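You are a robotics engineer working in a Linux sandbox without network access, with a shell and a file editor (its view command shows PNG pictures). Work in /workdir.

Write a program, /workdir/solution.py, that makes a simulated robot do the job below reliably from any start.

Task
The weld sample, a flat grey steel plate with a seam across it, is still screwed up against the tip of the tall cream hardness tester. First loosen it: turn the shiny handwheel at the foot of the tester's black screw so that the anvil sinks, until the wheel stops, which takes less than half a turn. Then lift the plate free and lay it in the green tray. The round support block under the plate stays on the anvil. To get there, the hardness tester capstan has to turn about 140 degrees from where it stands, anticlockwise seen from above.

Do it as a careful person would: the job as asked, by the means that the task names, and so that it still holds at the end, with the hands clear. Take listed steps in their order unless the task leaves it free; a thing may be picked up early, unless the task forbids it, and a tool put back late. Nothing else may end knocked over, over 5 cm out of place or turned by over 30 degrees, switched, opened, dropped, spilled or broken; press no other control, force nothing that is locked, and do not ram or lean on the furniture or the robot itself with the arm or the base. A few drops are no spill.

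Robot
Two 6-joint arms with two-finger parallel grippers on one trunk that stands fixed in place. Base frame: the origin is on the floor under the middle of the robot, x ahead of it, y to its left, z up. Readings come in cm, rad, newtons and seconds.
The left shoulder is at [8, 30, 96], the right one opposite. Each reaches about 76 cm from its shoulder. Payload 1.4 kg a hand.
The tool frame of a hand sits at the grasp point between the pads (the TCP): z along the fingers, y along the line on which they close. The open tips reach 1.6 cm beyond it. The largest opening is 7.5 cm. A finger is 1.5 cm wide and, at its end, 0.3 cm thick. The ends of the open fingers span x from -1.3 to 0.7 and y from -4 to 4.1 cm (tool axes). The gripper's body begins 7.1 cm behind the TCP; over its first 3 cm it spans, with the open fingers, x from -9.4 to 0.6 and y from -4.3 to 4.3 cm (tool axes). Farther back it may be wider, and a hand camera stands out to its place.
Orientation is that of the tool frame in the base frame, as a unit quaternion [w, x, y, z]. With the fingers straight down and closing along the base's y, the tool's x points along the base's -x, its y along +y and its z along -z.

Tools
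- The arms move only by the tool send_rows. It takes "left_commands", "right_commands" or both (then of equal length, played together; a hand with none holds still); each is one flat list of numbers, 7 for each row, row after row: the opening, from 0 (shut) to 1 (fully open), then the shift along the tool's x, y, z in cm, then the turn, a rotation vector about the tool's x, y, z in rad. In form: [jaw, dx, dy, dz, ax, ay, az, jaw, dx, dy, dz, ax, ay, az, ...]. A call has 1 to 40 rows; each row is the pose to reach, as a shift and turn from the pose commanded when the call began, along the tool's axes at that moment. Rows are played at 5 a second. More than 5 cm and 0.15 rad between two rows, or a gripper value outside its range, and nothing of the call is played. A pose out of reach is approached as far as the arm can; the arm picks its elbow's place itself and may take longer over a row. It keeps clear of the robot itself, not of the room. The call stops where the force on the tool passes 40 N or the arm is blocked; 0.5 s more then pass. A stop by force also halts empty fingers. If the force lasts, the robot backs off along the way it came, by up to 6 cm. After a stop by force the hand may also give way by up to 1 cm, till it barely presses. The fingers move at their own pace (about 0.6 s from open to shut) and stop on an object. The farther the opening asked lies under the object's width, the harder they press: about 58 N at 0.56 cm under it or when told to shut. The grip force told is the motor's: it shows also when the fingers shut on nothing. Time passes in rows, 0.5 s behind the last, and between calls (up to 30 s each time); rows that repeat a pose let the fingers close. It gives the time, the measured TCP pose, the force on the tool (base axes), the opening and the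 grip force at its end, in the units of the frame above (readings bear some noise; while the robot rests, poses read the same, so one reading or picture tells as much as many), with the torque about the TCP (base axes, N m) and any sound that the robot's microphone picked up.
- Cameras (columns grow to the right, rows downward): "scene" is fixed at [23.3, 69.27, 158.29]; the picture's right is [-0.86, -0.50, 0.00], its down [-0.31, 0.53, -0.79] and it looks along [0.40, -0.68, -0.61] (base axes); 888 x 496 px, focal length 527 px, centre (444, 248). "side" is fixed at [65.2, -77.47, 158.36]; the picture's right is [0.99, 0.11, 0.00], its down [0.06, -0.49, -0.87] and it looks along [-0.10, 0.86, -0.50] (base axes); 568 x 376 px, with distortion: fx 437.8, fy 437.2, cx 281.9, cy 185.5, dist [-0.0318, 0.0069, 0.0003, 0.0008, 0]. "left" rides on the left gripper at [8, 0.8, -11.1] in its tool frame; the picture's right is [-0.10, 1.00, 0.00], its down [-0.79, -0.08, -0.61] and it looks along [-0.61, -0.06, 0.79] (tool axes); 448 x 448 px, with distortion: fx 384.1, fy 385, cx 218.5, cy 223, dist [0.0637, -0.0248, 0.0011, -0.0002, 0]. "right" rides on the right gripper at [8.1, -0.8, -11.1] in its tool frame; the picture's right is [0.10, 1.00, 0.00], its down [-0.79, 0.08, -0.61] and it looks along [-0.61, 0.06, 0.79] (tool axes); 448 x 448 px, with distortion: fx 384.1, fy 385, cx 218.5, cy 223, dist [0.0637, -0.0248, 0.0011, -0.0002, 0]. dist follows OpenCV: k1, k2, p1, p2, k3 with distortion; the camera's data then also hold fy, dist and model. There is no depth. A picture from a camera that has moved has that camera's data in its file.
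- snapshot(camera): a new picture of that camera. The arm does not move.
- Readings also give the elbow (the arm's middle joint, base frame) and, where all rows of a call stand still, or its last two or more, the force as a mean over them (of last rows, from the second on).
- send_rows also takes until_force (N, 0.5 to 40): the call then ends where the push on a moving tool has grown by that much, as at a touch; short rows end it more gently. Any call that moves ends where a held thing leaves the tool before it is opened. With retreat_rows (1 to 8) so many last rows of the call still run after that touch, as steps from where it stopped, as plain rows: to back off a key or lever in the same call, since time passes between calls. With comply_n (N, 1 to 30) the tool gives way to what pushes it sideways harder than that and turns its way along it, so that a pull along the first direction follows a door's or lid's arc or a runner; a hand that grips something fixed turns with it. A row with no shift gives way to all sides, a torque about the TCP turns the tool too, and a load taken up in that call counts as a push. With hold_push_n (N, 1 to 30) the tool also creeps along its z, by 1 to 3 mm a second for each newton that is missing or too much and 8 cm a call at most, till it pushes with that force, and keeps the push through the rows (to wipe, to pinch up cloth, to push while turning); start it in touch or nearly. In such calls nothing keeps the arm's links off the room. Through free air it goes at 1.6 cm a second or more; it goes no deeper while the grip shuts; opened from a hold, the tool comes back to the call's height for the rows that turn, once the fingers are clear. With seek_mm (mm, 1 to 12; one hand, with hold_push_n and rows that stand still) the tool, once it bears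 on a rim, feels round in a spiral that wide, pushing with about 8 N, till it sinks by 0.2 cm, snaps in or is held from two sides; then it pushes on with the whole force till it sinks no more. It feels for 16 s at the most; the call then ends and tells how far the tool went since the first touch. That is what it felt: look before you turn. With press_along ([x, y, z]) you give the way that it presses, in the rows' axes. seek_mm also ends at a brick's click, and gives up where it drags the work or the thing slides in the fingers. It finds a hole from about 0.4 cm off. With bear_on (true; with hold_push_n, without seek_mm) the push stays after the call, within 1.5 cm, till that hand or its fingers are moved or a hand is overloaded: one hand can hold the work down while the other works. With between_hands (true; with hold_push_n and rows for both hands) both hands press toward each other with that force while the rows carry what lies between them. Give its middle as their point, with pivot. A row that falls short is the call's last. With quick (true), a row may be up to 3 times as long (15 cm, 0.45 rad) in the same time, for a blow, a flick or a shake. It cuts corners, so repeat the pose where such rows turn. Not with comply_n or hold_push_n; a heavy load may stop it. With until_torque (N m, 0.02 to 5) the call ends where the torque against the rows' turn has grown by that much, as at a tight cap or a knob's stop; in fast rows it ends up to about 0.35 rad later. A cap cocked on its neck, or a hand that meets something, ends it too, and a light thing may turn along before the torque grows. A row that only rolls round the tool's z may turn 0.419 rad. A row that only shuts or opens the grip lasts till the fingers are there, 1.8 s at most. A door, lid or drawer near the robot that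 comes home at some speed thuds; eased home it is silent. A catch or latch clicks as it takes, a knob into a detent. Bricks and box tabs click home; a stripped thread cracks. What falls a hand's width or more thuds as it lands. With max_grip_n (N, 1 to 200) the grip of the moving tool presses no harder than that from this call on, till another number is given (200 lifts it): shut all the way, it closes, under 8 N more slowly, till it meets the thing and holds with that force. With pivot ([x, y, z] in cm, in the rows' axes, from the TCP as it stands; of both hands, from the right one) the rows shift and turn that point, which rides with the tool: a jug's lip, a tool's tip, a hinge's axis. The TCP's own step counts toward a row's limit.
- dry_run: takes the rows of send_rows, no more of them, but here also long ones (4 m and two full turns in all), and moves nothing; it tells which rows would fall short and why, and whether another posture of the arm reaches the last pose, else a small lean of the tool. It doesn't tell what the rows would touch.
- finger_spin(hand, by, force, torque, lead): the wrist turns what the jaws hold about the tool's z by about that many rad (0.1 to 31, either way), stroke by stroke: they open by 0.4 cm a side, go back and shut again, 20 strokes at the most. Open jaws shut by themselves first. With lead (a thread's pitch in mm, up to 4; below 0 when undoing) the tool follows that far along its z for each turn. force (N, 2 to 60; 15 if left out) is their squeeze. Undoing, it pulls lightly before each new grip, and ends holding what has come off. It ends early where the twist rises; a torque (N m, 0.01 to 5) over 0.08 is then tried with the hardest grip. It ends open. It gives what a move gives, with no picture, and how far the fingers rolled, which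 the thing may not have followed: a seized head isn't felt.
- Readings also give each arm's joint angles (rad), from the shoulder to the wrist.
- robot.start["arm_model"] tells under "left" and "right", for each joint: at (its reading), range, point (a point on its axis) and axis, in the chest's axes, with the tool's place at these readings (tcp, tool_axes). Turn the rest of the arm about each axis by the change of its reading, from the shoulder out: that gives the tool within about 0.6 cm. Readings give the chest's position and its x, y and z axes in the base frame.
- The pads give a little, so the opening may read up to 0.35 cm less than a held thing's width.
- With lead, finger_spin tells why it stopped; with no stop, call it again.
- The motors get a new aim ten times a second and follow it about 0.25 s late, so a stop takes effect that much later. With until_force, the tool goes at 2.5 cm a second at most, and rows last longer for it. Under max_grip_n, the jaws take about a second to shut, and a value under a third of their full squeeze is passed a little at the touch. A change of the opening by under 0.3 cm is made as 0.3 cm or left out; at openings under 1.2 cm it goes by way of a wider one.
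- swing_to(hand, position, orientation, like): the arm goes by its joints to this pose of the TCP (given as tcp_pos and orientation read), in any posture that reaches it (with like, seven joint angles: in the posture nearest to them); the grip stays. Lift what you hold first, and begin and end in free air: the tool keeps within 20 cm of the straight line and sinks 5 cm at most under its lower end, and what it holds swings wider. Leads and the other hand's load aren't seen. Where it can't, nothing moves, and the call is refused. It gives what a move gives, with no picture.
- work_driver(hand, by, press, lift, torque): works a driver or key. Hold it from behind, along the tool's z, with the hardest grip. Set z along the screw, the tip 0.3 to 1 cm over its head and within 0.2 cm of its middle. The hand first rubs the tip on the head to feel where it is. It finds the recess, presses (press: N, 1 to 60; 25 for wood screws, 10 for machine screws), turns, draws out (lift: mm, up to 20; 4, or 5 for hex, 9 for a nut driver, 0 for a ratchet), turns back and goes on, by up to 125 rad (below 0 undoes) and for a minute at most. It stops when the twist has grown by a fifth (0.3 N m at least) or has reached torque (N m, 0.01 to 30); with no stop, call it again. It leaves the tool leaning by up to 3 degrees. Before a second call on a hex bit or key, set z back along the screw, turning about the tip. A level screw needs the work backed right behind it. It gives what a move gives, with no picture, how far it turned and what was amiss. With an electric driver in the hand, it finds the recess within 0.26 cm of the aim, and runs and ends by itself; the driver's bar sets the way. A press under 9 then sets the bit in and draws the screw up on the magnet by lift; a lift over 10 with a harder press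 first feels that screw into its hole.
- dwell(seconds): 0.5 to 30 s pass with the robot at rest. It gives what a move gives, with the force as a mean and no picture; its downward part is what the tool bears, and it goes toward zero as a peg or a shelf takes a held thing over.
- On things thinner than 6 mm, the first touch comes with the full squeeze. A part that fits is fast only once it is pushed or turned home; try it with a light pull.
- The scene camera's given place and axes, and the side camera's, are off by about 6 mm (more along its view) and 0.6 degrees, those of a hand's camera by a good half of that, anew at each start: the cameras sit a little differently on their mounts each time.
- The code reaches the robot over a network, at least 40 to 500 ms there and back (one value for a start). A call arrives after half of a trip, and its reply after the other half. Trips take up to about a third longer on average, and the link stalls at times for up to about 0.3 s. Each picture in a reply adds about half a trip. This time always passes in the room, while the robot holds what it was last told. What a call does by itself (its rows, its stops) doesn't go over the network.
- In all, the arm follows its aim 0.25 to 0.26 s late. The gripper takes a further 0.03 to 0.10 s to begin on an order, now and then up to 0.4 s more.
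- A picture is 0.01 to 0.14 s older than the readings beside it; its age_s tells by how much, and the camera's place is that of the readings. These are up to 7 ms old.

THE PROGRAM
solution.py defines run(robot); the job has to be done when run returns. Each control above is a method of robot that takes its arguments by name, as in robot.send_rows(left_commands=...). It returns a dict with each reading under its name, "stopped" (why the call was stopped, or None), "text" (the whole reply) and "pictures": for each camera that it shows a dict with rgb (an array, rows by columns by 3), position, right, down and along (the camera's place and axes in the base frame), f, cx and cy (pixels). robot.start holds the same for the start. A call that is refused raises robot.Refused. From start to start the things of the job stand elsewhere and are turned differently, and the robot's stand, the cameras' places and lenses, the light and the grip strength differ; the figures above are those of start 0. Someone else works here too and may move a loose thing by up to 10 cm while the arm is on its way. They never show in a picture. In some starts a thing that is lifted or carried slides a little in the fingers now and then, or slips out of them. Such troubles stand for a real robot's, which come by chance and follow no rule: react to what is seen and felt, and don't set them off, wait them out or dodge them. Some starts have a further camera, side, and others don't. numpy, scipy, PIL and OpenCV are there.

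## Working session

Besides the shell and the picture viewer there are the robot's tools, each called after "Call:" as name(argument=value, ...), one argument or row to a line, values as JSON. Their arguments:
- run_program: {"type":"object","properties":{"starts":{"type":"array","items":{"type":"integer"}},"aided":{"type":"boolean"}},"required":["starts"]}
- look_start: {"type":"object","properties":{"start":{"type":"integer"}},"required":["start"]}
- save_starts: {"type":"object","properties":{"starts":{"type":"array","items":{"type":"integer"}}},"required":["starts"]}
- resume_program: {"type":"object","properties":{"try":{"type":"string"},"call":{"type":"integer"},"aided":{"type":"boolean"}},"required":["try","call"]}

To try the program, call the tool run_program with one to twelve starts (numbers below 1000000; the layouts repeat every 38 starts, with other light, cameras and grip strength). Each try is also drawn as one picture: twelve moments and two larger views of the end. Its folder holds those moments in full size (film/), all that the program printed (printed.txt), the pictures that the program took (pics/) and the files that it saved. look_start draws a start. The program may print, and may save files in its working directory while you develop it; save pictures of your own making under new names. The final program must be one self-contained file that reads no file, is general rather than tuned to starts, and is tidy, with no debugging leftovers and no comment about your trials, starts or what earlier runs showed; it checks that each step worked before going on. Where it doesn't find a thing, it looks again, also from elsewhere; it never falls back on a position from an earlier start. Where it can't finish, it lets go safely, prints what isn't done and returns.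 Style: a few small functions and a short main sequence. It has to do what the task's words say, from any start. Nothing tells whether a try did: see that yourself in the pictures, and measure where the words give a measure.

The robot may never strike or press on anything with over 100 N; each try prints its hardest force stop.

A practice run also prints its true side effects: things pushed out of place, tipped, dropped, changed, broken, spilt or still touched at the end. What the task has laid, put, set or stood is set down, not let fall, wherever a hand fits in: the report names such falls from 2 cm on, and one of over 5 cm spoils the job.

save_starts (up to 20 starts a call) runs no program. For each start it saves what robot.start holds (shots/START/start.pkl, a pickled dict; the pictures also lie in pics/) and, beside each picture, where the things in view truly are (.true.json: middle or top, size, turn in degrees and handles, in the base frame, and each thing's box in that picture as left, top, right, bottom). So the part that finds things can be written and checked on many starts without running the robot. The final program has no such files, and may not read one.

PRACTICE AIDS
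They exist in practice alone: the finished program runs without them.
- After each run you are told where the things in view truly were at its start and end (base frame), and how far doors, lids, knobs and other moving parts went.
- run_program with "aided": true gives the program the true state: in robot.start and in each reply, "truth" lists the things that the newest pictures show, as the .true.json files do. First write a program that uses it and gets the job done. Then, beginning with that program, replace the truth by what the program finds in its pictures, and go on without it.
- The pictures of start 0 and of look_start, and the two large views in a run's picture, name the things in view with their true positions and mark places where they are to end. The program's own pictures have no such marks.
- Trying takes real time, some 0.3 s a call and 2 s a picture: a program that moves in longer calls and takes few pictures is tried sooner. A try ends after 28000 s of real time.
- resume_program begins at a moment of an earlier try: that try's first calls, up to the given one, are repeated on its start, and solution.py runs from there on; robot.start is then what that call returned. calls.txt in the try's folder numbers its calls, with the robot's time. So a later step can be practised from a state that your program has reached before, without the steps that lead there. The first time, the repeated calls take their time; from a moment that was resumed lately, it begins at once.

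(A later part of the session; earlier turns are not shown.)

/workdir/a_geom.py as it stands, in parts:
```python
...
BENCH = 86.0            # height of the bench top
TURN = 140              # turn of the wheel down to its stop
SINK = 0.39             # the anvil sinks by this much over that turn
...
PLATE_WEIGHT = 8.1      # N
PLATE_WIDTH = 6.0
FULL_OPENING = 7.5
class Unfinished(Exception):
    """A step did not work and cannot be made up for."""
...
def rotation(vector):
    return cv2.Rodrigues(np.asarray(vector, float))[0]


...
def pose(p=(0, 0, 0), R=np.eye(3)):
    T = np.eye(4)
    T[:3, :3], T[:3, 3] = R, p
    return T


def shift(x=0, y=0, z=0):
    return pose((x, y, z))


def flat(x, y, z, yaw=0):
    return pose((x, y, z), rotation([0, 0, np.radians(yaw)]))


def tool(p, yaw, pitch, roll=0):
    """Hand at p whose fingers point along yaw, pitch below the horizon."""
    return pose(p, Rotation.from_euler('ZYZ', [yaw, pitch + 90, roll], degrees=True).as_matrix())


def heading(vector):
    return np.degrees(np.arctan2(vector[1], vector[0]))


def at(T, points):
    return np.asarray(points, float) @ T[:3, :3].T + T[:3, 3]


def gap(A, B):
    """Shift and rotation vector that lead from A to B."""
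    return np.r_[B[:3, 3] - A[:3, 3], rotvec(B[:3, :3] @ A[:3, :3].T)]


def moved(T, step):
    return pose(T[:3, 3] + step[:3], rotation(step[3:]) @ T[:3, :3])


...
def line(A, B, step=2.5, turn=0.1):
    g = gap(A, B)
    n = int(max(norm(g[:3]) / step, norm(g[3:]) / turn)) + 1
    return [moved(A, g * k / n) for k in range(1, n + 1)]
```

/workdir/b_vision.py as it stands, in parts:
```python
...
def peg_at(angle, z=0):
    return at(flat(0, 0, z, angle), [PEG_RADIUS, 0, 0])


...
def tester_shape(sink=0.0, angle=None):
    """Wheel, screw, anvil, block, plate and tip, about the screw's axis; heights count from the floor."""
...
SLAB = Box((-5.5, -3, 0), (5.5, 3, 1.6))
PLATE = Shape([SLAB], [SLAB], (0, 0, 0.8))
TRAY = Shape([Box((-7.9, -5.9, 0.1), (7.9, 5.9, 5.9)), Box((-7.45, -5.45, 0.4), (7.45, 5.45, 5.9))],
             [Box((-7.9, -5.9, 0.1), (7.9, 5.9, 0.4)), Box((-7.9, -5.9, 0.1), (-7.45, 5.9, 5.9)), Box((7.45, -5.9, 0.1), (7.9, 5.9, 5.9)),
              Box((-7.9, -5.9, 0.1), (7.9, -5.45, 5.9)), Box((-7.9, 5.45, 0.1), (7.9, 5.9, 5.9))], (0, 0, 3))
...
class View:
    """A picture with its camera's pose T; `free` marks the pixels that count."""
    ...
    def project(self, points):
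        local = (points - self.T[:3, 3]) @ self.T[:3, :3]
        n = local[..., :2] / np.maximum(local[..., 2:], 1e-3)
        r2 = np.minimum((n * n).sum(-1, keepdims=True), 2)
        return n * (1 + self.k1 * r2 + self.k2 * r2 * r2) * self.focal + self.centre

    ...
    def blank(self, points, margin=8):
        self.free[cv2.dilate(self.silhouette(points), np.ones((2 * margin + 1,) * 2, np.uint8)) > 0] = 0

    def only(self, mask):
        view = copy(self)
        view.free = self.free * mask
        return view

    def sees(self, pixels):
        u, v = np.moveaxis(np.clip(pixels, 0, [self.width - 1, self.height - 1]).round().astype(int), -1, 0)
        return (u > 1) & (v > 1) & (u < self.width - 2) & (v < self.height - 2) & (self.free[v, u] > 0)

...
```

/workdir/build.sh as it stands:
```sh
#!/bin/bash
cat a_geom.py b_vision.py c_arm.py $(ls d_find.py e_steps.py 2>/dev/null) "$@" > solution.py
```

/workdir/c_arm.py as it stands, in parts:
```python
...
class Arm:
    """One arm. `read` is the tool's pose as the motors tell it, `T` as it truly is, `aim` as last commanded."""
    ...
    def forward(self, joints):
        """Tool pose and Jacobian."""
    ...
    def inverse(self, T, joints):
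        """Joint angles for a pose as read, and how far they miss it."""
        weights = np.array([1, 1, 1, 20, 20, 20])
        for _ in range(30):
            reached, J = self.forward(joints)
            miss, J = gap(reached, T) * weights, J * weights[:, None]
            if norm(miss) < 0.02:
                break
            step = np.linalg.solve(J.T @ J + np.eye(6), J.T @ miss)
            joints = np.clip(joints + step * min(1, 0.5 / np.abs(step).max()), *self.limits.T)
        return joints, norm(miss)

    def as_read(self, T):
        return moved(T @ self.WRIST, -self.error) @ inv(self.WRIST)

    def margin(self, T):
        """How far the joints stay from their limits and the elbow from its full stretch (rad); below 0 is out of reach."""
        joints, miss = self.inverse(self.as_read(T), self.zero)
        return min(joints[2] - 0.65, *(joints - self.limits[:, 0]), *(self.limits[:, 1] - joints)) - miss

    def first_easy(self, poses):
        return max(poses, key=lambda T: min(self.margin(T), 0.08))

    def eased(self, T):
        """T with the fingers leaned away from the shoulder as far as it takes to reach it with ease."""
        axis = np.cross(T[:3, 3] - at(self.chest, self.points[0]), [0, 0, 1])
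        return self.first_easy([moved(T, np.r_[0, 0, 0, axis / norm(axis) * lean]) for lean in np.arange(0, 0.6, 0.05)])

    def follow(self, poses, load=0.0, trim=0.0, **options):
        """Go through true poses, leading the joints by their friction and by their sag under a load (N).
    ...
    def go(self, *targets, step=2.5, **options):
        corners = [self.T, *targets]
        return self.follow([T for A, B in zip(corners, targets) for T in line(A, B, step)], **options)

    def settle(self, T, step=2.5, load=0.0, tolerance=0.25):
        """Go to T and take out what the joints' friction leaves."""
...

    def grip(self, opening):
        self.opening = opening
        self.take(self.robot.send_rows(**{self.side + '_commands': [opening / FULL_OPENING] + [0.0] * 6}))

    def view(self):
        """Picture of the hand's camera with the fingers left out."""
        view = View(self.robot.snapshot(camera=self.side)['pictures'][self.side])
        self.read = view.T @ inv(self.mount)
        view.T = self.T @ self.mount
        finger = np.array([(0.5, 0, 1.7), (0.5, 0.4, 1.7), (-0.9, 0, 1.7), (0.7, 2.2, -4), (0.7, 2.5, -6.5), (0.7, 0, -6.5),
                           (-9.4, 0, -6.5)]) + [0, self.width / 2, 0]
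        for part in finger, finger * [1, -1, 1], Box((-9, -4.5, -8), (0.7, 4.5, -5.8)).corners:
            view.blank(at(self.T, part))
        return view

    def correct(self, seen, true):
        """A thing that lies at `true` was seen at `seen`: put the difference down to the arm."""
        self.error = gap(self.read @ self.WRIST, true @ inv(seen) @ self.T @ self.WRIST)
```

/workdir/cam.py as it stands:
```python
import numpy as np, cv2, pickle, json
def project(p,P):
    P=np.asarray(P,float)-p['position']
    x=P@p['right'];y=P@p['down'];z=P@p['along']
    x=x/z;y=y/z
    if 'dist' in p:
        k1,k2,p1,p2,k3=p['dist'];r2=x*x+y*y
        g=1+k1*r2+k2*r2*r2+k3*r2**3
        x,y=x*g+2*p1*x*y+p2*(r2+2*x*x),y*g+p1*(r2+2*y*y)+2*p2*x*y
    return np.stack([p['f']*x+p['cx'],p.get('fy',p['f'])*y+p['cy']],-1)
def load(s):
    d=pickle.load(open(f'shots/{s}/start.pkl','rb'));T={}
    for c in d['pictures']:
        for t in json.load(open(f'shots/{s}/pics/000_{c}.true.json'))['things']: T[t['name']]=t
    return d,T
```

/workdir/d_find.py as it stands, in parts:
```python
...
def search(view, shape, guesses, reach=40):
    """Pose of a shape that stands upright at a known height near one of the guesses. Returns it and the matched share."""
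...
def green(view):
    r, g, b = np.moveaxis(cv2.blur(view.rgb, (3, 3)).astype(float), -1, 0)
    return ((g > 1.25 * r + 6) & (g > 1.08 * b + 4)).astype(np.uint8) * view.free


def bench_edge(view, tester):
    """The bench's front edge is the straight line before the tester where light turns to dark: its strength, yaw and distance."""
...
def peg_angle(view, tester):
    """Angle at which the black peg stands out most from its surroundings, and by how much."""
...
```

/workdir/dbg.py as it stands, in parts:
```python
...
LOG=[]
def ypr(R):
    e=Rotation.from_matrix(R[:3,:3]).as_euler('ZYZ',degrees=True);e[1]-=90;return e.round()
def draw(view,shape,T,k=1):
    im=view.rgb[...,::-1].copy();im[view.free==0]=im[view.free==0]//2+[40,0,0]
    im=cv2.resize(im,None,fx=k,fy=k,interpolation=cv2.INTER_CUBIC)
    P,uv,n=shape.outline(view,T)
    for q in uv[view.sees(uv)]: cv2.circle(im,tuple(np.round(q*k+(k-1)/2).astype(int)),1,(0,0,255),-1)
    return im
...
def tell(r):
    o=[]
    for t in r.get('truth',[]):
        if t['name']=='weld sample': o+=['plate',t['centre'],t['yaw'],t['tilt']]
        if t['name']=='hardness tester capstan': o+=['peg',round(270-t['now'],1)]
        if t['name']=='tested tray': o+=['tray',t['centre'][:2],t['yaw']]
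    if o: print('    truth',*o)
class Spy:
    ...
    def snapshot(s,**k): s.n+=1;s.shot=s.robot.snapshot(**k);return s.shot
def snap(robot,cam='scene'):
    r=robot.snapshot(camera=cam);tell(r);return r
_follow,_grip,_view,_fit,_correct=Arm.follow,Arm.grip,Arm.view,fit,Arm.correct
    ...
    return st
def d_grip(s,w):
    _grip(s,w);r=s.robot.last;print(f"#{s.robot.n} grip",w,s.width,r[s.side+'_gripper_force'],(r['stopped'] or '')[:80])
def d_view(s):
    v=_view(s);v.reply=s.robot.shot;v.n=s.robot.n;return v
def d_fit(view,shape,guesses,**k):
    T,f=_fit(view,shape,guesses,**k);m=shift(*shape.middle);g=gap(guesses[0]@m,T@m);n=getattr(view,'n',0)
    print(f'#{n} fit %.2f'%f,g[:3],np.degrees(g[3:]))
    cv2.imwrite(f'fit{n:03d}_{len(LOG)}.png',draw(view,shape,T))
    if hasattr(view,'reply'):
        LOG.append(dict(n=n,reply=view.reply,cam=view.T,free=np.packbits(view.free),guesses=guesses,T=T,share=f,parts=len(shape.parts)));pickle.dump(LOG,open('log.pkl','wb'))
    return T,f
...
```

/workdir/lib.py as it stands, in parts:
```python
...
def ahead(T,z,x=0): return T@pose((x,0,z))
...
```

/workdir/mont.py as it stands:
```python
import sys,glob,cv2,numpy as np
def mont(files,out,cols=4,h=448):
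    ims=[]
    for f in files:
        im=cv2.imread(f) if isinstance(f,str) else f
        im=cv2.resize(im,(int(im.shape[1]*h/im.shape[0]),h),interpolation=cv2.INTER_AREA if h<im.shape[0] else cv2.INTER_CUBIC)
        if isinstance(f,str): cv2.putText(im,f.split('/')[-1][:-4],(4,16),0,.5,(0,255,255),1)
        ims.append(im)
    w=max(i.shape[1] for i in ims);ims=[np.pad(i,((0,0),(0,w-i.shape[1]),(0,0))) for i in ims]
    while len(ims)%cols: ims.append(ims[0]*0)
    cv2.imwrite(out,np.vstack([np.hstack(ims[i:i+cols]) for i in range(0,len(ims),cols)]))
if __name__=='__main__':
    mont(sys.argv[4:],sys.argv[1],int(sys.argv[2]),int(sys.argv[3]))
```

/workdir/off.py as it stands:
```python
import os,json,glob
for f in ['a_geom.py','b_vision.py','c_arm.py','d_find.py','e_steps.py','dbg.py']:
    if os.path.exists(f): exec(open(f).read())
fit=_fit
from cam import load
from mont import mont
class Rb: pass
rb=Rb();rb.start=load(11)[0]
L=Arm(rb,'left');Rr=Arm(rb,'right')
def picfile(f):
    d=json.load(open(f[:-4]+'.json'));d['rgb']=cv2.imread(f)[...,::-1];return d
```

```bash
cd /workdir && cat >> d_find.py <<'E'


def spot_tester(view):
    return search(view, tester_shape(), [flat(x, y, 0) for x in (66, 76, 86) for y in range(-30, 41, 10)])


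def spot_plate(view):
    """The plate on the bench. It is also tried a little higher and lower, as the camera may be tilted."""
    places = [(x, y) for x in range(48, 73, 8) for y in range(-52, 45, 8) if view.sees(view.project(np.array([x, y, BENCH])))]
    guesses = [flat(x, y, BENCH + z, yaw) for (x, y), z, yaw in product(places, (0, -2.5, 2.5), range(-90, 90, 12))]
    T, share = search(view, PLATE, guesses) if guesses else (None, 0)
    return share and flat(*T[:2, 3], BENCH, heading(T[:, 0])), share


def find(robot, arms, name, spot, enough, pitch=70):
    """Look with the fixed cameras, then with the given hands from over the bench's edge. Returns the pose and the view."""
    def views():
        for camera in 'scene', 'side':
            if camera in robot.start['pictures']:
                yield View(robot.snapshot(camera=camera)['pictures'][camera])
        for arm in arms:
            for share_of_the_way in 0.8, 0.2:
                arm.go(arm.eased(tool((42, share_of_the_way * arm.home[1, 3], 110), 0, pitch)))
                yield arm.view()
            arm.park()

    for view in views():
        T, share = spot(view)
        if share > enough:
            return T, view
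    raise Unfinished(f'the {name} was not found')
E
python3 - <<'E'
s=open('/workdir/c_arm.py').read()
s=s.replace('''    def grip(self, opening):''','''    def park(self):
        self.go(self.eased(shift(-4, 0, 14) @ self.home))

    def grip(self, opening):''')
s=s.replace('''    def view(self):''','''    def holds_plate(self):
        return self.opening == 0 and abs(self.width - PLATE_WIDTH) < 0.5

    def view(self):''')
open('/workdir/c_arm.py','w').write(s)
E
cat > e_steps.py <<'E'


# ---------------------------------------------------------------- the handwheel

def align(arm, shape, T, enough=0.42):
    """Measure the arm's error on a thing that lies at T. Returns the picture, or None if the thing does not show."""
    view = arm.view()
    seen, share = fit(view, shape, [T])
    if share > enough:
        arm.correct(seen, T)
        view.T = arm.T @ arm.mount
        return view


def read_wheel(left, tester, sink):
    """Angle of the wheel's peg. It is looked at from another side if it does not stand out."""
    for yaw in -12, 12, -35:
        left.go(tester @ flat(0, 0, 0, yaw) @ tool((-24, 0, 112), 0, 35))
        view = align(left, tester_shape(sink), tester)
        angle, contrast = peg_angle(view, tester) if view else (None, 0)
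        if contrast > 0.5:
            return angle
    raise Unfinished('the handwheel and its peg were not found')


def sweep_peg(left, tester, angle):
    """Wipe the peg across the front of the screw with the pad of the open left finger.

    The hand is rolled so that its camera clears the tester's foot.
    """
    def pad_at(side):
        return tester @ flat(0, 0, 0, -30) @ tool((-5.3, side, 103), 0, 8, -35) @ shift(-0.6, -FULL_OPENING / 2)

    first = pad_at(peg_at(angle + 30)[1] + 2.6)
    left.go(first @ shift(z=-8))
    align(left, tester_shape(0, angle), tester)
    left.settle(first, step=1.5, tolerance=0.5)
    left.go(pad_at(-7), step=0.5)
    left.go(shift(y=1.5) @ left.T, shift(y=1.5, z=2) @ left.T @ shift(z=-8))


def push_peg(left, tester, angle, stop):
    """Push the peg round to the wheel's stop with the notch between the fingertips."""
    def behind(angle):
        return tester @ tool(peg_at(angle, 103.4), -22, 8, -35) @ shift(0.3, 0, -2.4)

    left.go(shift(z=4) @ behind(angle) @ shift(z=-7))
    align(left, tester_shape(SINK, angle), tester)
    left.grip(1.5)
    left.go(behind(angle) @ shift(z=-4))
    left.settle(behind(angle) @ shift(z=-2), tolerance=0.4)
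    if not left.go(*map(behind, np.linspace(angle, stop - 5, 12)), step=0.8):
        left.follow([*map(behind, np.arange(stop, stop + 26, 5))], until_force=20)
    left.go(left.T @ shift(z=-6), shift(-3, 0, 3) @ left.T @ shift(z=-6))
    left.grip(FULL_OPENING)


def loosen(left, tester):
    start = angle = read_wheel(left, tester, 0)
    for _ in range(6):
        pushed = angle > 180
        if pushed:
            push_peg(left, tester, min(angle, start + TURN - 10), start + TURN)
        else:
            sweep_peg(left, tester, angle)
        angle = read_wheel(left, tester, SINK)
        if pushed and angle > start + TURN - 10:
            return
    raise Unfinished(f'the handwheel turned only {angle - start} degrees and is not at its stop')


# ---------------------------------------------------------------- the plate

def from_above(pitch):
    """The hand in the frame of the plate that it takes from above."""
    return tool((0, 0, 0.9), 0, pitch) @ shift(0.3, 0, -1.5)


def strain(arm, T):
    """Cost of a pose: the degrees by which the hand has to lean, and much more where that does not help."""
    easy = arm.eased(T)
    return np.degrees(norm(gap(T, easy)[3:])) + 200 * max(0, -arm.margin(easy))


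def plan_laying(arm, pitch, tray):
    """Cost and turn of the easiest way to lay the plate in the tray."""
    return min((strain(arm, tray @ flat(0, 0, 2, half + skew) @ from_above(pitch)) + 0.8 * abs(skew), half + skew)
               for half, skew in product((0, 180), (0, -7, 7, -14, 14)))


def plan(arms, plates, tray):
    """The easiest way from any of these places of the plate into the tray: arm, pitch of its fingers, place."""
    ways = []
    for arm, pitch in product(arms, (60, 55, 50, 45)):
        cost = plan_laying(arm, pitch, tray)[0] + 0.3 * (60 - pitch)
        for plate in plates if cost < 60 else []:
            room = norm(plate[:2, 3] - tray[:2, 3])
            ways.append((cost + 3 * strain(arm, shift(z=3) @ plate @ from_above(pitch)) + 0.2 * abs(room - 25), arm, pitch, plate))
    if not ways:
        raise Unfinished('the tray is out of reach')
    return min(ways, key=lambda way: way[0])[1:]


def resting_places(tester, edge, tray):
    """Free places on the bench, so near its edge that the camera under level fingers hangs beside the bench."""
    sides = at(inv(tester) @ tray, TRAY.parts[0].corners)[:, 1]
    return [tester @ shift(4.7 - edge, y, BENCH) for y in range(-30, 9, 3) if not sides.min() - 11 < y < sides.max() + 11]


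def ease(A, B, rows):
    return [moved(A, gap(A, B) * (1 - np.cos(np.pi * k / rows)) / 2) for k in range(1, rows + 1)]


def grip_on_anvil(left, tester):
    """Take the plate by its long sides, as near its middle as the arm reaches. Returns the hand in the plate's frame."""
    def level(x):
        return tester @ tool((x, 0, 118.9), 0, -12)

    for _ in range(3):
        for x in -15, -10.5:
            left.settle(level(x), tolerance=0.5)
            align(left, tester_shape(SINK), tester)
        left.settle(level(-10.5), tolerance=0.15)
        left.settle(left.first_easy([level(x) for x in np.arange(-3, -5.1, -0.5)]), step=1)
        left.grip(0)
        if left.holds_plate():
            return inv(tester @ shift(-2.2, 0, 118.4 - SINK)) @ left.T
        left.grip(FULL_OPENING)
    raise Unfinished('the plate could not be gripped')


def take_out(left, tester, place):
    """Draw the plate out and set it down on the bench. The wrist cannot bear it for long, so this is one move."""
    hand = grip_on_anvil(left, tester)
    down = shift(z=-0.5) @ place @ shift(-0.8) @ pose(R=rotation([0, 0.09, 0])) @ shift(0.8) @ hand
    down[:2, 3] = (place @ tool((-0.8, 0, 0), 0, 0))[:2, 3]
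    way = [left.T] * 2 + ease(left.T, shift(-15, 0, 0.3) @ left.T, 11)
    loads = [3.5, 7] + [8.5] * 11
    for back in 0, 1.5, 3:
        down = shift(-back) @ down
        way += ease(way[-1], shift(z=12) @ down, 12) + ease(shift(z=12) @ down, down, 10) + [down] * 3
        left.follow(way, loads + [8.5] * 22 + [6, 3, 0])
        if not left.holds_plate() or (left.T @ inv(hand))[2, 3] < BENCH + 2.5:
            break
        way, loads = [left.T] * 3, [3, 6, 8.5]
    plate = left.T @ inv(hand)
    left.grip(FULL_OPENING)
    left.go(shift(-2, 0, 5) @ left.T, shift(-9, 0, 14) @ left.T)
    left.park()
    return flat(*plate[:2, 3], BENCH, heading(plate[:, 0]))


def pick(arm, plate, pitch):
    """Take the plate from the bench. Tells whether the hand has it."""
    grasp = plate @ from_above(pitch)
    arm.go(arm.eased(shift(z=4) @ grasp @ shift(z=-14)))
    for back in 9, 3:
        arm.settle(arm.eased(grasp @ shift(z=-back)), tolerance=0.5)
        if not align(arm, PLATE, plate, 0.5):
            return False
    arm.settle(grasp @ shift(z=-3), tolerance=0.15)
    arm.go(shift(z=-0.7) @ grasp, step=0.6)
    arm.grip(0)
    if not arm.holds_plate():
        arm.grip(FULL_OPENING)
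        arm.go(grasp @ shift(z=-9))
        return False
    arm.follow([grasp] + ease(grasp, arm.eased(shift(z=11) @ grasp), 10), [4] + [PLATE_WEIGHT] * 10)
    return arm.holds_plate()


def lay_down(arm, above, down, opening):
    """Lower the plate till it rests, let go and lift the hand straight off. Tells whether it came down far enough."""
    way = line(arm.T, shift(z=-0.7) @ down, 0.7)
    arm.follow(way + way[-1:] * 3, [PLATE_WEIGHT] * len(way) + [5, 2, 0])
    if arm.holds_plate() and arm.T[2, 3] > down[2, 3] + 2.5:
        arm.go(above, step=1, load=PLATE_WEIGHT)
        return False
    arm.grip(opening)
    arm.go(arm.eased(shift(z=10) @ arm.T), step=1)
    arm.grip(FULL_OPENING)
    return True


def see_tray(arm, tray, hand):
    """Measure the arm's error on the tray, past the plate in its fingers. Tells whether the tray showed."""
    view = arm.view()
    view.blank(at(arm.T @ inv(hand), SLAB.corners), 14)
    seen, share = fit(view.only(cv2.dilate(green(view), np.ones((15, 15), np.uint8))), TRAY, [tray], 110)
    if share > 0.35:
        arm.correct(seen, tray)
    return share > 0.35


def into_tray(arm, pitch, tray):
    hand = from_above(pitch)
    down = tray @ flat(0, 0, 0.4, plan_laying(arm, pitch, tray)[1]) @ hand
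    above = arm.eased(shift(z=9) @ down)
    back = down[:3, 2] * [1, 1, 0] / np.cos(np.radians(pitch))
    arm.go(arm.eased(pose(-8 * back) @ shift(z=11) @ down), load=PLATE_WEIGHT, step=2)
    see_tray(arm, tray, hand)
    arm.settle(arm.eased(shift(z=9) @ down), load=PLATE_WEIGHT, tolerance=0.6)
    see_tray(arm, tray, hand)
    arm.settle(arm.eased(shift(z=9) @ down), load=PLATE_WEIGHT, tolerance=0.6)
    lay_down(arm, above, arm.eased(down), PLATE_WIDTH + 0.5)
    arm.view()


def run(robot):
    left, right = arms = Arm(robot, 'left'), Arm(robot, 'right')
    tester, view = find(robot, arms, 'tester', spot_tester, 0.4, 35)
    _, yaw, edge = bench_edge(view, tester)
    tester = flat(*tester[:2, 3], 0, yaw)
    left.park()
    loosen(left, tester)
    tray, _ = find(robot, [right], 'tray', spot_tray, 0.45)
    arm, pitch, place = plan(arms, resting_places(tester, edge, tray), tray)
    plate = take_out(left, tester, place)
    right.park()
    if pick(arm, plate, pitch):
        into_tray(arm, pitch, tray)
    arm.park()
E
cat > t11.py <<'E'
exec(open('off.py').read())
import time
seen=set()
for s in range(20):
    d,Tr=load(s);piv=np.array(Tr['hardness tester capstan']['pivot']);t=Tr['tested tray']
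    if s not in (0,1,3,4,5,9,10,11,12,18): continue
    tray=flat(*t['centre'][:2],BENCH,t['yaw']);tester=flat(*piv[:2],0);t0=time.time()
    a,th,p=plan((L,Rr),resting_places(tester,28,tray),tray)
    print(s,piv[:2],t['centre'][:2],t['yaw'],a.side,th,p[:2,3],np.round(plan_laying(a,th,tray)),'%.1fs'%(time.time()-t0),
      [round(L.margin(tester@tool((x,0,118.9),0,-12)),2) for x in (-3,-4,-5)],round(L.margin(p@tool((-.8,0,1),0,-7)),2))
tester=flat(0,0,0)
for T in (flat(0,0,0,-30)@tool((-5.3,4.5,103),0,8,-35)@shift(-.6,-3.75),flat(0,0,0,-30)@tool((-5.3,-7,103),0,8,-35)@shift(-.6,-3.75),tool(peg_at(270,103.4),-22,8,-35)@shift(.3,0,-2.4)):
    print(T[:3,3],(T@L.mount)[:3,3])
E
python3 t11.py
```

```text
0 [79.2 20. ] [59.8, -6.0] -23.0 left 45 [55.9 20. ] [0. 0.] 6.0s [np.float64(0.1), np.float64(0.22), np.float64(0.33)] -7.79
1 [74.2  5. ] [56.9, -39.2] 179.0 right 60 [ 50.9 -16. ] [  0. 180.] 6.4s [np.float64(0.08), np.float64(0.2), np.float64(0.29)] 0.34
3 [74.2 25. ] [56.9, -19.6] 179.0 right 60 [50.9  1. ] [  0. 180.] 7.9s [np.float64(0.62), np.float64(0.69), np.float64(0.75)] -2.41
4 [74.2  5. ] [51.9, -28.0] -78.0 right 60 [50.9 -4. ] [0. 0.] 5.3s [np.float64(0.08), np.float64(0.2), np.float64(0.29)] 0.02
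5 [79.2 20. ] [56.1, -13.7] 90.0 left 45 [55.9 11. ] [ 20. 187.] 7.7s [np.float64(0.1), np.float64(0.22), np.float64(0.33)] -3.82
9 [79.2 20. ] [61.9, -26.9] 179.0 right 60 [55.9 -4. ] [  0. 180.] 8.6s [np.float64(0.1), np.float64(0.22), np.float64(0.33)] 0.15
10 [74.2 20. ] [53.6, -15.9] 87.0 right 55 [50.9  5. ] [0. 0.] 7.0s [np.float64(0.57), np.float64(0.64), np.float64(0.7)] -4.86
11 [74.2  5. ] [55.1, -22.4] 91.0 right 60 [50.9  2. ] [3. 0.] 6.0s [np.float64(0.08), np.float64(0.2), np.float64(0.29)] -3.01
12 [79.2 20. ] [61.9, -14.8] 179.0 right 45 [55.9  5. ] [  0. 180.] 8.3s [np.float64(0.1), np.float64(0.22), np.float64(0.33)] -0.77
18 [74.2  5. ] [53.5, -24.2] 179.0 right 60 [50.9  2. ] [  0. 180.] 6.6s [np.float64(0.08), np.float64(0.2), np.float64(0.29)] -3.01
[ -3.4   4.  105.6] [-15.8   6.6 100.2]
[ -9.1  -6.  105.6] [-21.5  -3.4 100.2]
[ -2.3  -4.8 103.5] [-14.9  -3.9  98. ]
```

```bash
cd /workdir && cat > t12.py <<'E'
exec(open('off.py').read())
lim=L.limits.copy();L.limits[3]=[-2.6,2.6]
Y=list(range(-16,25,4));print(' '*18,Y)
for x in (50.2,55.2):
  for yaw in (-30,-15,0,15,30):
    J=[L.inverse(tool((x,y,87.5),yaw,-5),L.zero) for y in Y]
    print(x,'yaw%4d'%yaw,'wp',' '.join('%5.2f'%j[0][3] if j[1]<.1 else '  -- ' for j in J),'| wy',' '.join('%3.1f'%j[0][4] for j in J))
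for z in (90,95,100,105,110,118):
    J=[L.inverse(tool((50.2,y,z),0,-10),L.zero) for y in Y]
    print('z',z,' '.join('%5.2f'%j[0][3] if j[1]<.1 else '  -- ' for j in J))
print(L.points,L.axes,L.tcp)
E
python3 t12.py
```

```text
                   [-16, -12, -8, -4, 0, 4, 8, 12, 16, 20, 24]
50.2 yaw -30 wp -1.23 -1.33 -1.43 -1.51 -1.59 -1.66 -1.72 -1.78 -1.82 -1.84 -1.85 | wy 1.9 1.9 1.8 1.8 1.7 1.6 1.5 1.4 1.2 1.1 1.0
50.2 yaw -15 wp -1.18 -1.29 -1.39 -1.48 -1.56 -1.64 -1.71 -1.78 -1.83 -1.87 -1.89 | wy 2.3 2.2 2.2 2.1 2.1 2.0 1.9 1.8 1.6 1.5 1.4
50.2 yaw   0 wp -1.10 -1.22 -1.33 -1.42 -1.51 -1.59 -1.67 -1.74 -1.80 -1.85 -1.89 | wy 2.6 2.6 2.5 2.5 2.4 2.3 2.2 2.2 2.0 1.9 1.8
50.2 yaw  15 wp -1.06 -1.22 -1.32 -1.41 -1.48 -1.56 -1.62 -1.69 -1.75 -1.80 -1.85 | wy 2.9 2.9 2.8 2.8 2.7 2.7 2.6 2.5 2.4 2.3 2.2
50.2 yaw  30 wp   --    --  -1.72 -1.77 -1.72 -1.69 -1.69 -1.70 -1.73 -1.76 -1.79 | wy 3.1 3.1 3.0 3.0 3.0 2.9 2.9 2.8 2.7 2.6 2.5
55.2 yaw -30 wp -1.11 -1.22 -1.31 -1.39 -1.46 -1.52 -1.57 -1.62 -1.65 -1.67 -1.67 | wy 1.9 1.8 1.8 1.7 1.6 1.5 1.4 1.3 1.2 1.1 1.0
55.2 yaw -15 wp -1.05 -1.17 -1.27 -1.36 -1.44 -1.51 -1.57 -1.62 -1.67 -1.70 -1.71 | wy 2.2 2.2 2.1 2.0 2.0 1.9 1.8 1.7 1.6 1.5 1.4
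55.2 yaw   0 wp -0.95 -1.09 -1.20 -1.30 -1.39 -1.46 -1.53 -1.59 -1.64 -1.68 -1.71 | wy 2.5 2.5 2.4 2.4 2.3 2.2 2.2 2.1 2.0 1.9 1.8
55.2 yaw  15 wp -0.72 -1.02 -1.15 -1.25 -1.34 -1.41 -1.48 -1.54 -1.60 -1.64 -1.68 | wy 2.8 2.8 2.7 2.7 2.6 2.6 2.5 2.4 2.3 2.2 2.1
55.2 yaw  30 wp   --    --  -1.25 -1.37 -1.41 -1.45 -1.48 -1.52 -1.56 -1.60 -1.63 | wy 3.1 3.0 3.0 3.0 2.9 2.9 2.8 2.7 2.7 2.6 2.5
z 90 -1.26 -1.38 -1.47 -1.56 -1.64 -1.71 -1.77 -1.84 -1.89 -1.94 -1.97
z 95 -1.17 -1.27 -1.36 -1.43 -1.49 -1.55 -1.60 -1.64 -1.68 -1.71 -1.73
z 100 -1.05 -1.15 -1.22 -1.28 -1.33 -1.37 -1.40 -1.42 -1.44 -1.45 -1.45
z 105 -0.92 -1.00 -1.07 -1.12 -1.15 -1.18 -1.19 -1.19 -1.19 -1.18 -1.17
z 110 -0.76 -0.85 -0.90 -0.94 -0.97 -0.98 -0.98 -0.97 -0.95 -0.93 -0.92
z 118 -0.45 -0.56 -0.62 -0.65 -0.66 -0.66 -0.65 -0.63 -0.60 -0.58 -0.56
[[ 6.  30.  -4.1]
 [ 8.  30.   0. ]
 [19.9 30.1 23.6]
 [44.1 30.2 16.5]
 [48.1 30.2  9.2]
 [44.1 30.2  5.6]] [[ 0.  0. -1.]
 [-0.  1.  0.]
 [-0.  1.  0.]
 [-0.  1.  0.]
 [ 1.  0.  0.]
 [-0. -0.  1.]] [[-1.  -0.   0.  39.9]
 [-0.   1.   0.  30.3]
 [-0.   0.  -1.  -7.5]
 [ 0.   0.   0.   1. ]]
```

```bash
cd /workdir
python3 - <<'E'
s=open('c_arm.py').read()
old=s[s.index("    def margin(self"):s.index("    def eased(self")]
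new='''    def sag(self, joints, load):
        """By how much the joints give way to a load (N) in the hand."""
        return self.forward(joints)[1][2] * load / 100 / self.STIFFNESS

    def margin(self, T, load=0.0):
        """How far the joints stay from their limits and the elbow from its full stretch (rad); below 0 is out of reach."""
        joints, miss = self.inverse(self.as_read(T), self.zero)
        joints = joints + self.sag(joints, load)
        return min(joints[2] - 0.65, *(joints - self.limits[:, 0]), *(self.limits[:, 1] - joints)) - miss

    def first_easy(self, poses, load=0.0):
        """The first of the poses that is reached with ease, else the easiest."""
        margins = []
        for T in poses:
            margins.append(self.margin(T, load))
            if margins[-1] > 0.07:
                break
        return poses[np.argmax(margins)]

'''
s=s.replace(old,new)
s=s.replace('''            reached, J = self.forward(joints)
            sag = J[2] * weight / 100 / self.STIFFNESS
            aims += line(aims[-1], moved(self.as_read(T), gap(reached, self.forward(joints + lead + sag + trim)[0])), 4.8, 0.145)
''','''            led = np.clip(joints + lead + self.sag(joints, weight) + trim, *self.limits.T)
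            aims += line(aims[-1], self.forward(led)[0] @ self.model_error, 4.8, 0.145)
''') if False else s.replace('''            reached, J = self.forward(joints)
            sag = J[2] * weight / 100 / self.STIFFNESS
            aims += line(aims[-1], moved(self.as_read(T), gap(reached, self.forward(joints + lead + sag + trim)[0])), 4.8, 0.145)
''','''            led = np.clip(joints + lead + self.sag(joints, weight) + trim, *self.limits.T)
            aims += line(aims[-1], self.forward(led)[0], 4.8, 0.145)
''')
open('c_arm.py','w').write(s)
s=open('e_steps.py').read()
old=s[s.index("def plan(arms"):s.index("def ease(A")]
new='''def plan(arms, places, tray):
    """The easiest way into the tray from any of these places of the plate, each with its own cost: arm, pitch, place."""
    ways = []
    for arm, pitch in product(arms, (60, 55, 50, 45)):
        laying = plan_laying(arm, pitch, tray)[0] + 0.3 * (60 - pitch)
        for cost, plate in places if laying < 60 else []:
            picking = 100 * max(0, 0.15 - arm.margin(shift(z=2) @ plate @ from_above(pitch)))
            ways.append((cost + picking + laying, arm, pitch, plate))
    if not ways or min(way[0] for way in ways) > 100:
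        raise Unfinished('no hand reaches both the plate and the tray')
    return min(ways, key=lambda way: way[0])[1:]


def level_at(left, place):
    """The left hand with the plate at a place on the bench, its fingers as level as the laden wrist allows."""
    return left.first_easy([place @ tool((-0.8, 0, 0.4), 0, pitch) for pitch in range(-4, 30, 3)], PLATE_WEIGHT)


def resting_places(left, tester, edge, tray):
    """Free places on the bench with their costs, so near its edge that the camera under level fingers hangs beside it."""
    sides, places = at(inv(tester) @ tray, TRAY.parts[0].corners)[:, 1], []
    for y, yaw in product(range(-34, 9, 2), (0, 15)):
        place, room = tester @ flat(5.2 - edge, y, BENCH, yaw), y - sides.max()
        if room > 10:
            hand = level_at(left, place)
            if left.margin(hand, PLATE_WEIGHT) > 0:
                places.append((-25 * hand[2, 2] + 0.4 * max(0, 18 - room) - 0.05 * y + 0.1 * yaw, place))
    return places


'''
s=s.replace(old,new)
old=s[s.index("def take_out("):s.index("def pick(arm")]
new='''def take_out(left, tester, place):
    """Draw the plate out and set it down on the bench, in one move, as the wrist cannot bear it at rest. Returns its place."""
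    reach = grip_on_anvil(left, tester)
    way = [left.T] * 2 + ease(left.T, shift(-15, 0, 0.3) @ left.T, 11)
    for back in 0, 1.5, 3:
        down = level_at(left, shift(-back) @ place)
        way += ease(way[-1], shift(z=12) @ down, 13) + ease(shift(z=12) @ down, down, 10) + [down] * 4
        left.follow(way, [3.5, 7] + [8.5] * (len(way) - 6) + [6, 3, 0, 0])
        if not left.holds_plate() or left.T[2, 3] < BENCH + 4.5:
            break
        way = [left.T] * 2
    plate = flat(*left.T[:2, 3], BENCH, heading(left.T[:, 1]) - 90) @ shift(reach)
    left.grip(FULL_OPENING)
    left.go(shift(-2, 0, 5) @ down, shift(-7, 0, 14) @ down)
    left.park()
    return plate


'''
s=s.replace(old,new)
s=s.replace('''as near its middle as the arm reaches. Returns the hand in the plate's frame."""''','''as near its middle as the arm reaches. Returns how far the middle lies ahead."""''')
s=s.replace("return inv(tester @ shift(-2.2, 0, 118.4 - SINK)) @ left.T","return -2.2 - at(inv(tester), left.T[:3, 3])[0]")
s=s.replace("resting_places(tester, edge, tray)","resting_places(left, tester, edge, tray)")
open('e_steps.py','w').write(s)
E
cat > t11.py <<'E'
exec(open('off.py').read())
import time
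seen=set()
for s in range(20):
    d,Tr=load(s);piv=np.array(Tr['hardness tester capstan']['pivot']);t=Tr['tested tray']
    if s not in (0,1,3,4,5,8,9,10,11,12,13,18): continue
    tray=flat(*t['centre'][:2],BENCH,t['yaw']);tester=flat(*piv[:2],0);t0=time.time()
    a,th,p=plan((L,Rr),resting_places(L,tester,28,tray),tray)
    print(s,piv[:2],t['centre'][:2],t['yaw'],a.side,th,p[:2,3],ypr(level_at(L,p)),'pick %.2f'%a.margin(shift(z=2)@p@from_above(th)),np.round(plan_laying(a,th,tray)),'%.1fs'%(time.time()-t0))
# model vs reading
lg=pickle.load(open('runs/011_start11/log.pkl','rb'))
import re
for l in open('runs/011_start11/calls.txt').read().split('\n')[:3]: print(l[:200])
E
python3 t11.py
```

```text
0 [79.2 20. ] [59.8, -6.0] -23.0 left 45 [56.4 22. ] [0. 8. 0.] pick 1.13 [0. 0.] 5.1s
1 [74.2  5. ] [56.9, -39.2] 179.0 right 60 [51.4 -9. ] [ 0. -4.  0.] pick 0.74 [  0. 180.] 6.2s
3 [74.2 25. ] [56.9, -19.6] 179.0 right 60 [51.4  3. ] [15. -1. -0.] pick 0.26 [  0. 180.] 6.9s
4 [74.2  5. ] [51.9, -28.0] -78.0 right 60 [51.4 -3. ] [ 0. -1.  0.] pick 0.50 [0. 0.] 4.7s
5 [79.2 20. ] [56.1, -13.7] 90.0 right 45 [56.4  8. ] [15. -1. -0.] pick 0.21 [3. 0.] 5.6s
8 [74.2 15. ] [56.9, -19.6] 179.0 right 60 [51.4  3. ] [15. -1. -0.] pick 0.26 [  0. 180.] 5.9s
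9 [79.2 20. ] [61.9, -26.9] 179.0 right 60 [56.4 -6. ] [ 0. -4.  0.] pick 0.27 [  0. 180.] 6.3s
10 [74.2 20. ] [53.6, -15.9] 87.0 right 60 [51.4  4. ] [15.  2.  0.] pick 0.19 [0. 0.] 5.3s
11 [74.2  5. ] [55.1, -22.4] 91.0 right 60 [51.4  3. ] [15. -1. -0.] pick 0.26 [3. 0.] 4.7s
12 [79.2 20. ] [61.9, -14.8] 179.0 right 50 [56.4  2. ] [ 0. -1.  0.] pick 0.21 [  0. 180.] 6.0s
13 [79.2 25. ] [61.9, -20.6] 179.0 right 55 [56.4  1. ] [15. -4.  0.] pick 0.21 [  0. 180.] 6.4s
18 [74.2  5. ] [53.5, -24.2] 179.0 right 60 [51.4  1. ] [0. 2. 0.] pick 0.26 [  0. 180.] 5.7s
1 4.3 s send_rows
2 4.4 s snapshot
3 7.5 s send_rows
```

```bash
cd /workdir && python3 - <<'E'
s=open('dbg.py').read()
s=s.replace("def d_grip(s,w):\n    _grip(s,w);r=s.robot.last;","def d_grip(s,w):\n    if s.opening==0: snap(s.robot)\n    _grip(s,w);r=s.robot.last;")
s=s.replace("def d_fit(view,shape,guesses,**k):\n    T,f=_fit(view,shape,guesses,**k)","def d_fit(view,shape,guesses,*a,**k):\n    T,f=_fit(view,shape,guesses,*a,**k)")
s=s.replace("cv2.imwrite(f'fit{n:03d}_{len(LOG)}.png',draw(view,shape,T))","cv2.imwrite(f'fit{n:03d}.png',draw(view,shape,T))")
s+='''
_peg,_find,_plan,_edge,_run=peg_angle,find,plan,bench_edge,run
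def peg_angle(view,T):
    a,c=_peg(view,T);print('peg',a,'%.2f'%c,end=' ');tell(view.reply);return a,c
def find(robot,arms,name,*a):
    T,v=_find(robot,arms,name,*a);print('FOUND',name,T[:3,3],ypr(T@tool((0,0,0),0,0))[0]);tell(robot.shot);return T,v
def plan(*a):
    r=_plan(*a);print('PLAN',r[0].side,r[1],r[2][:2,3],round(heading(r[2][:,0])));return r
def bench_edge(*a):
    r=_edge(*a);print('edge',np.array(r));return r
def run(robot):
    robot=Spy(robot)
    try: _run(robot)
    finally: snap(robot)
'''
open('dbg.py','w').write(s)
E
./build.sh dbg.py && python3 -c "import solution"
```

```text
(no output)
```

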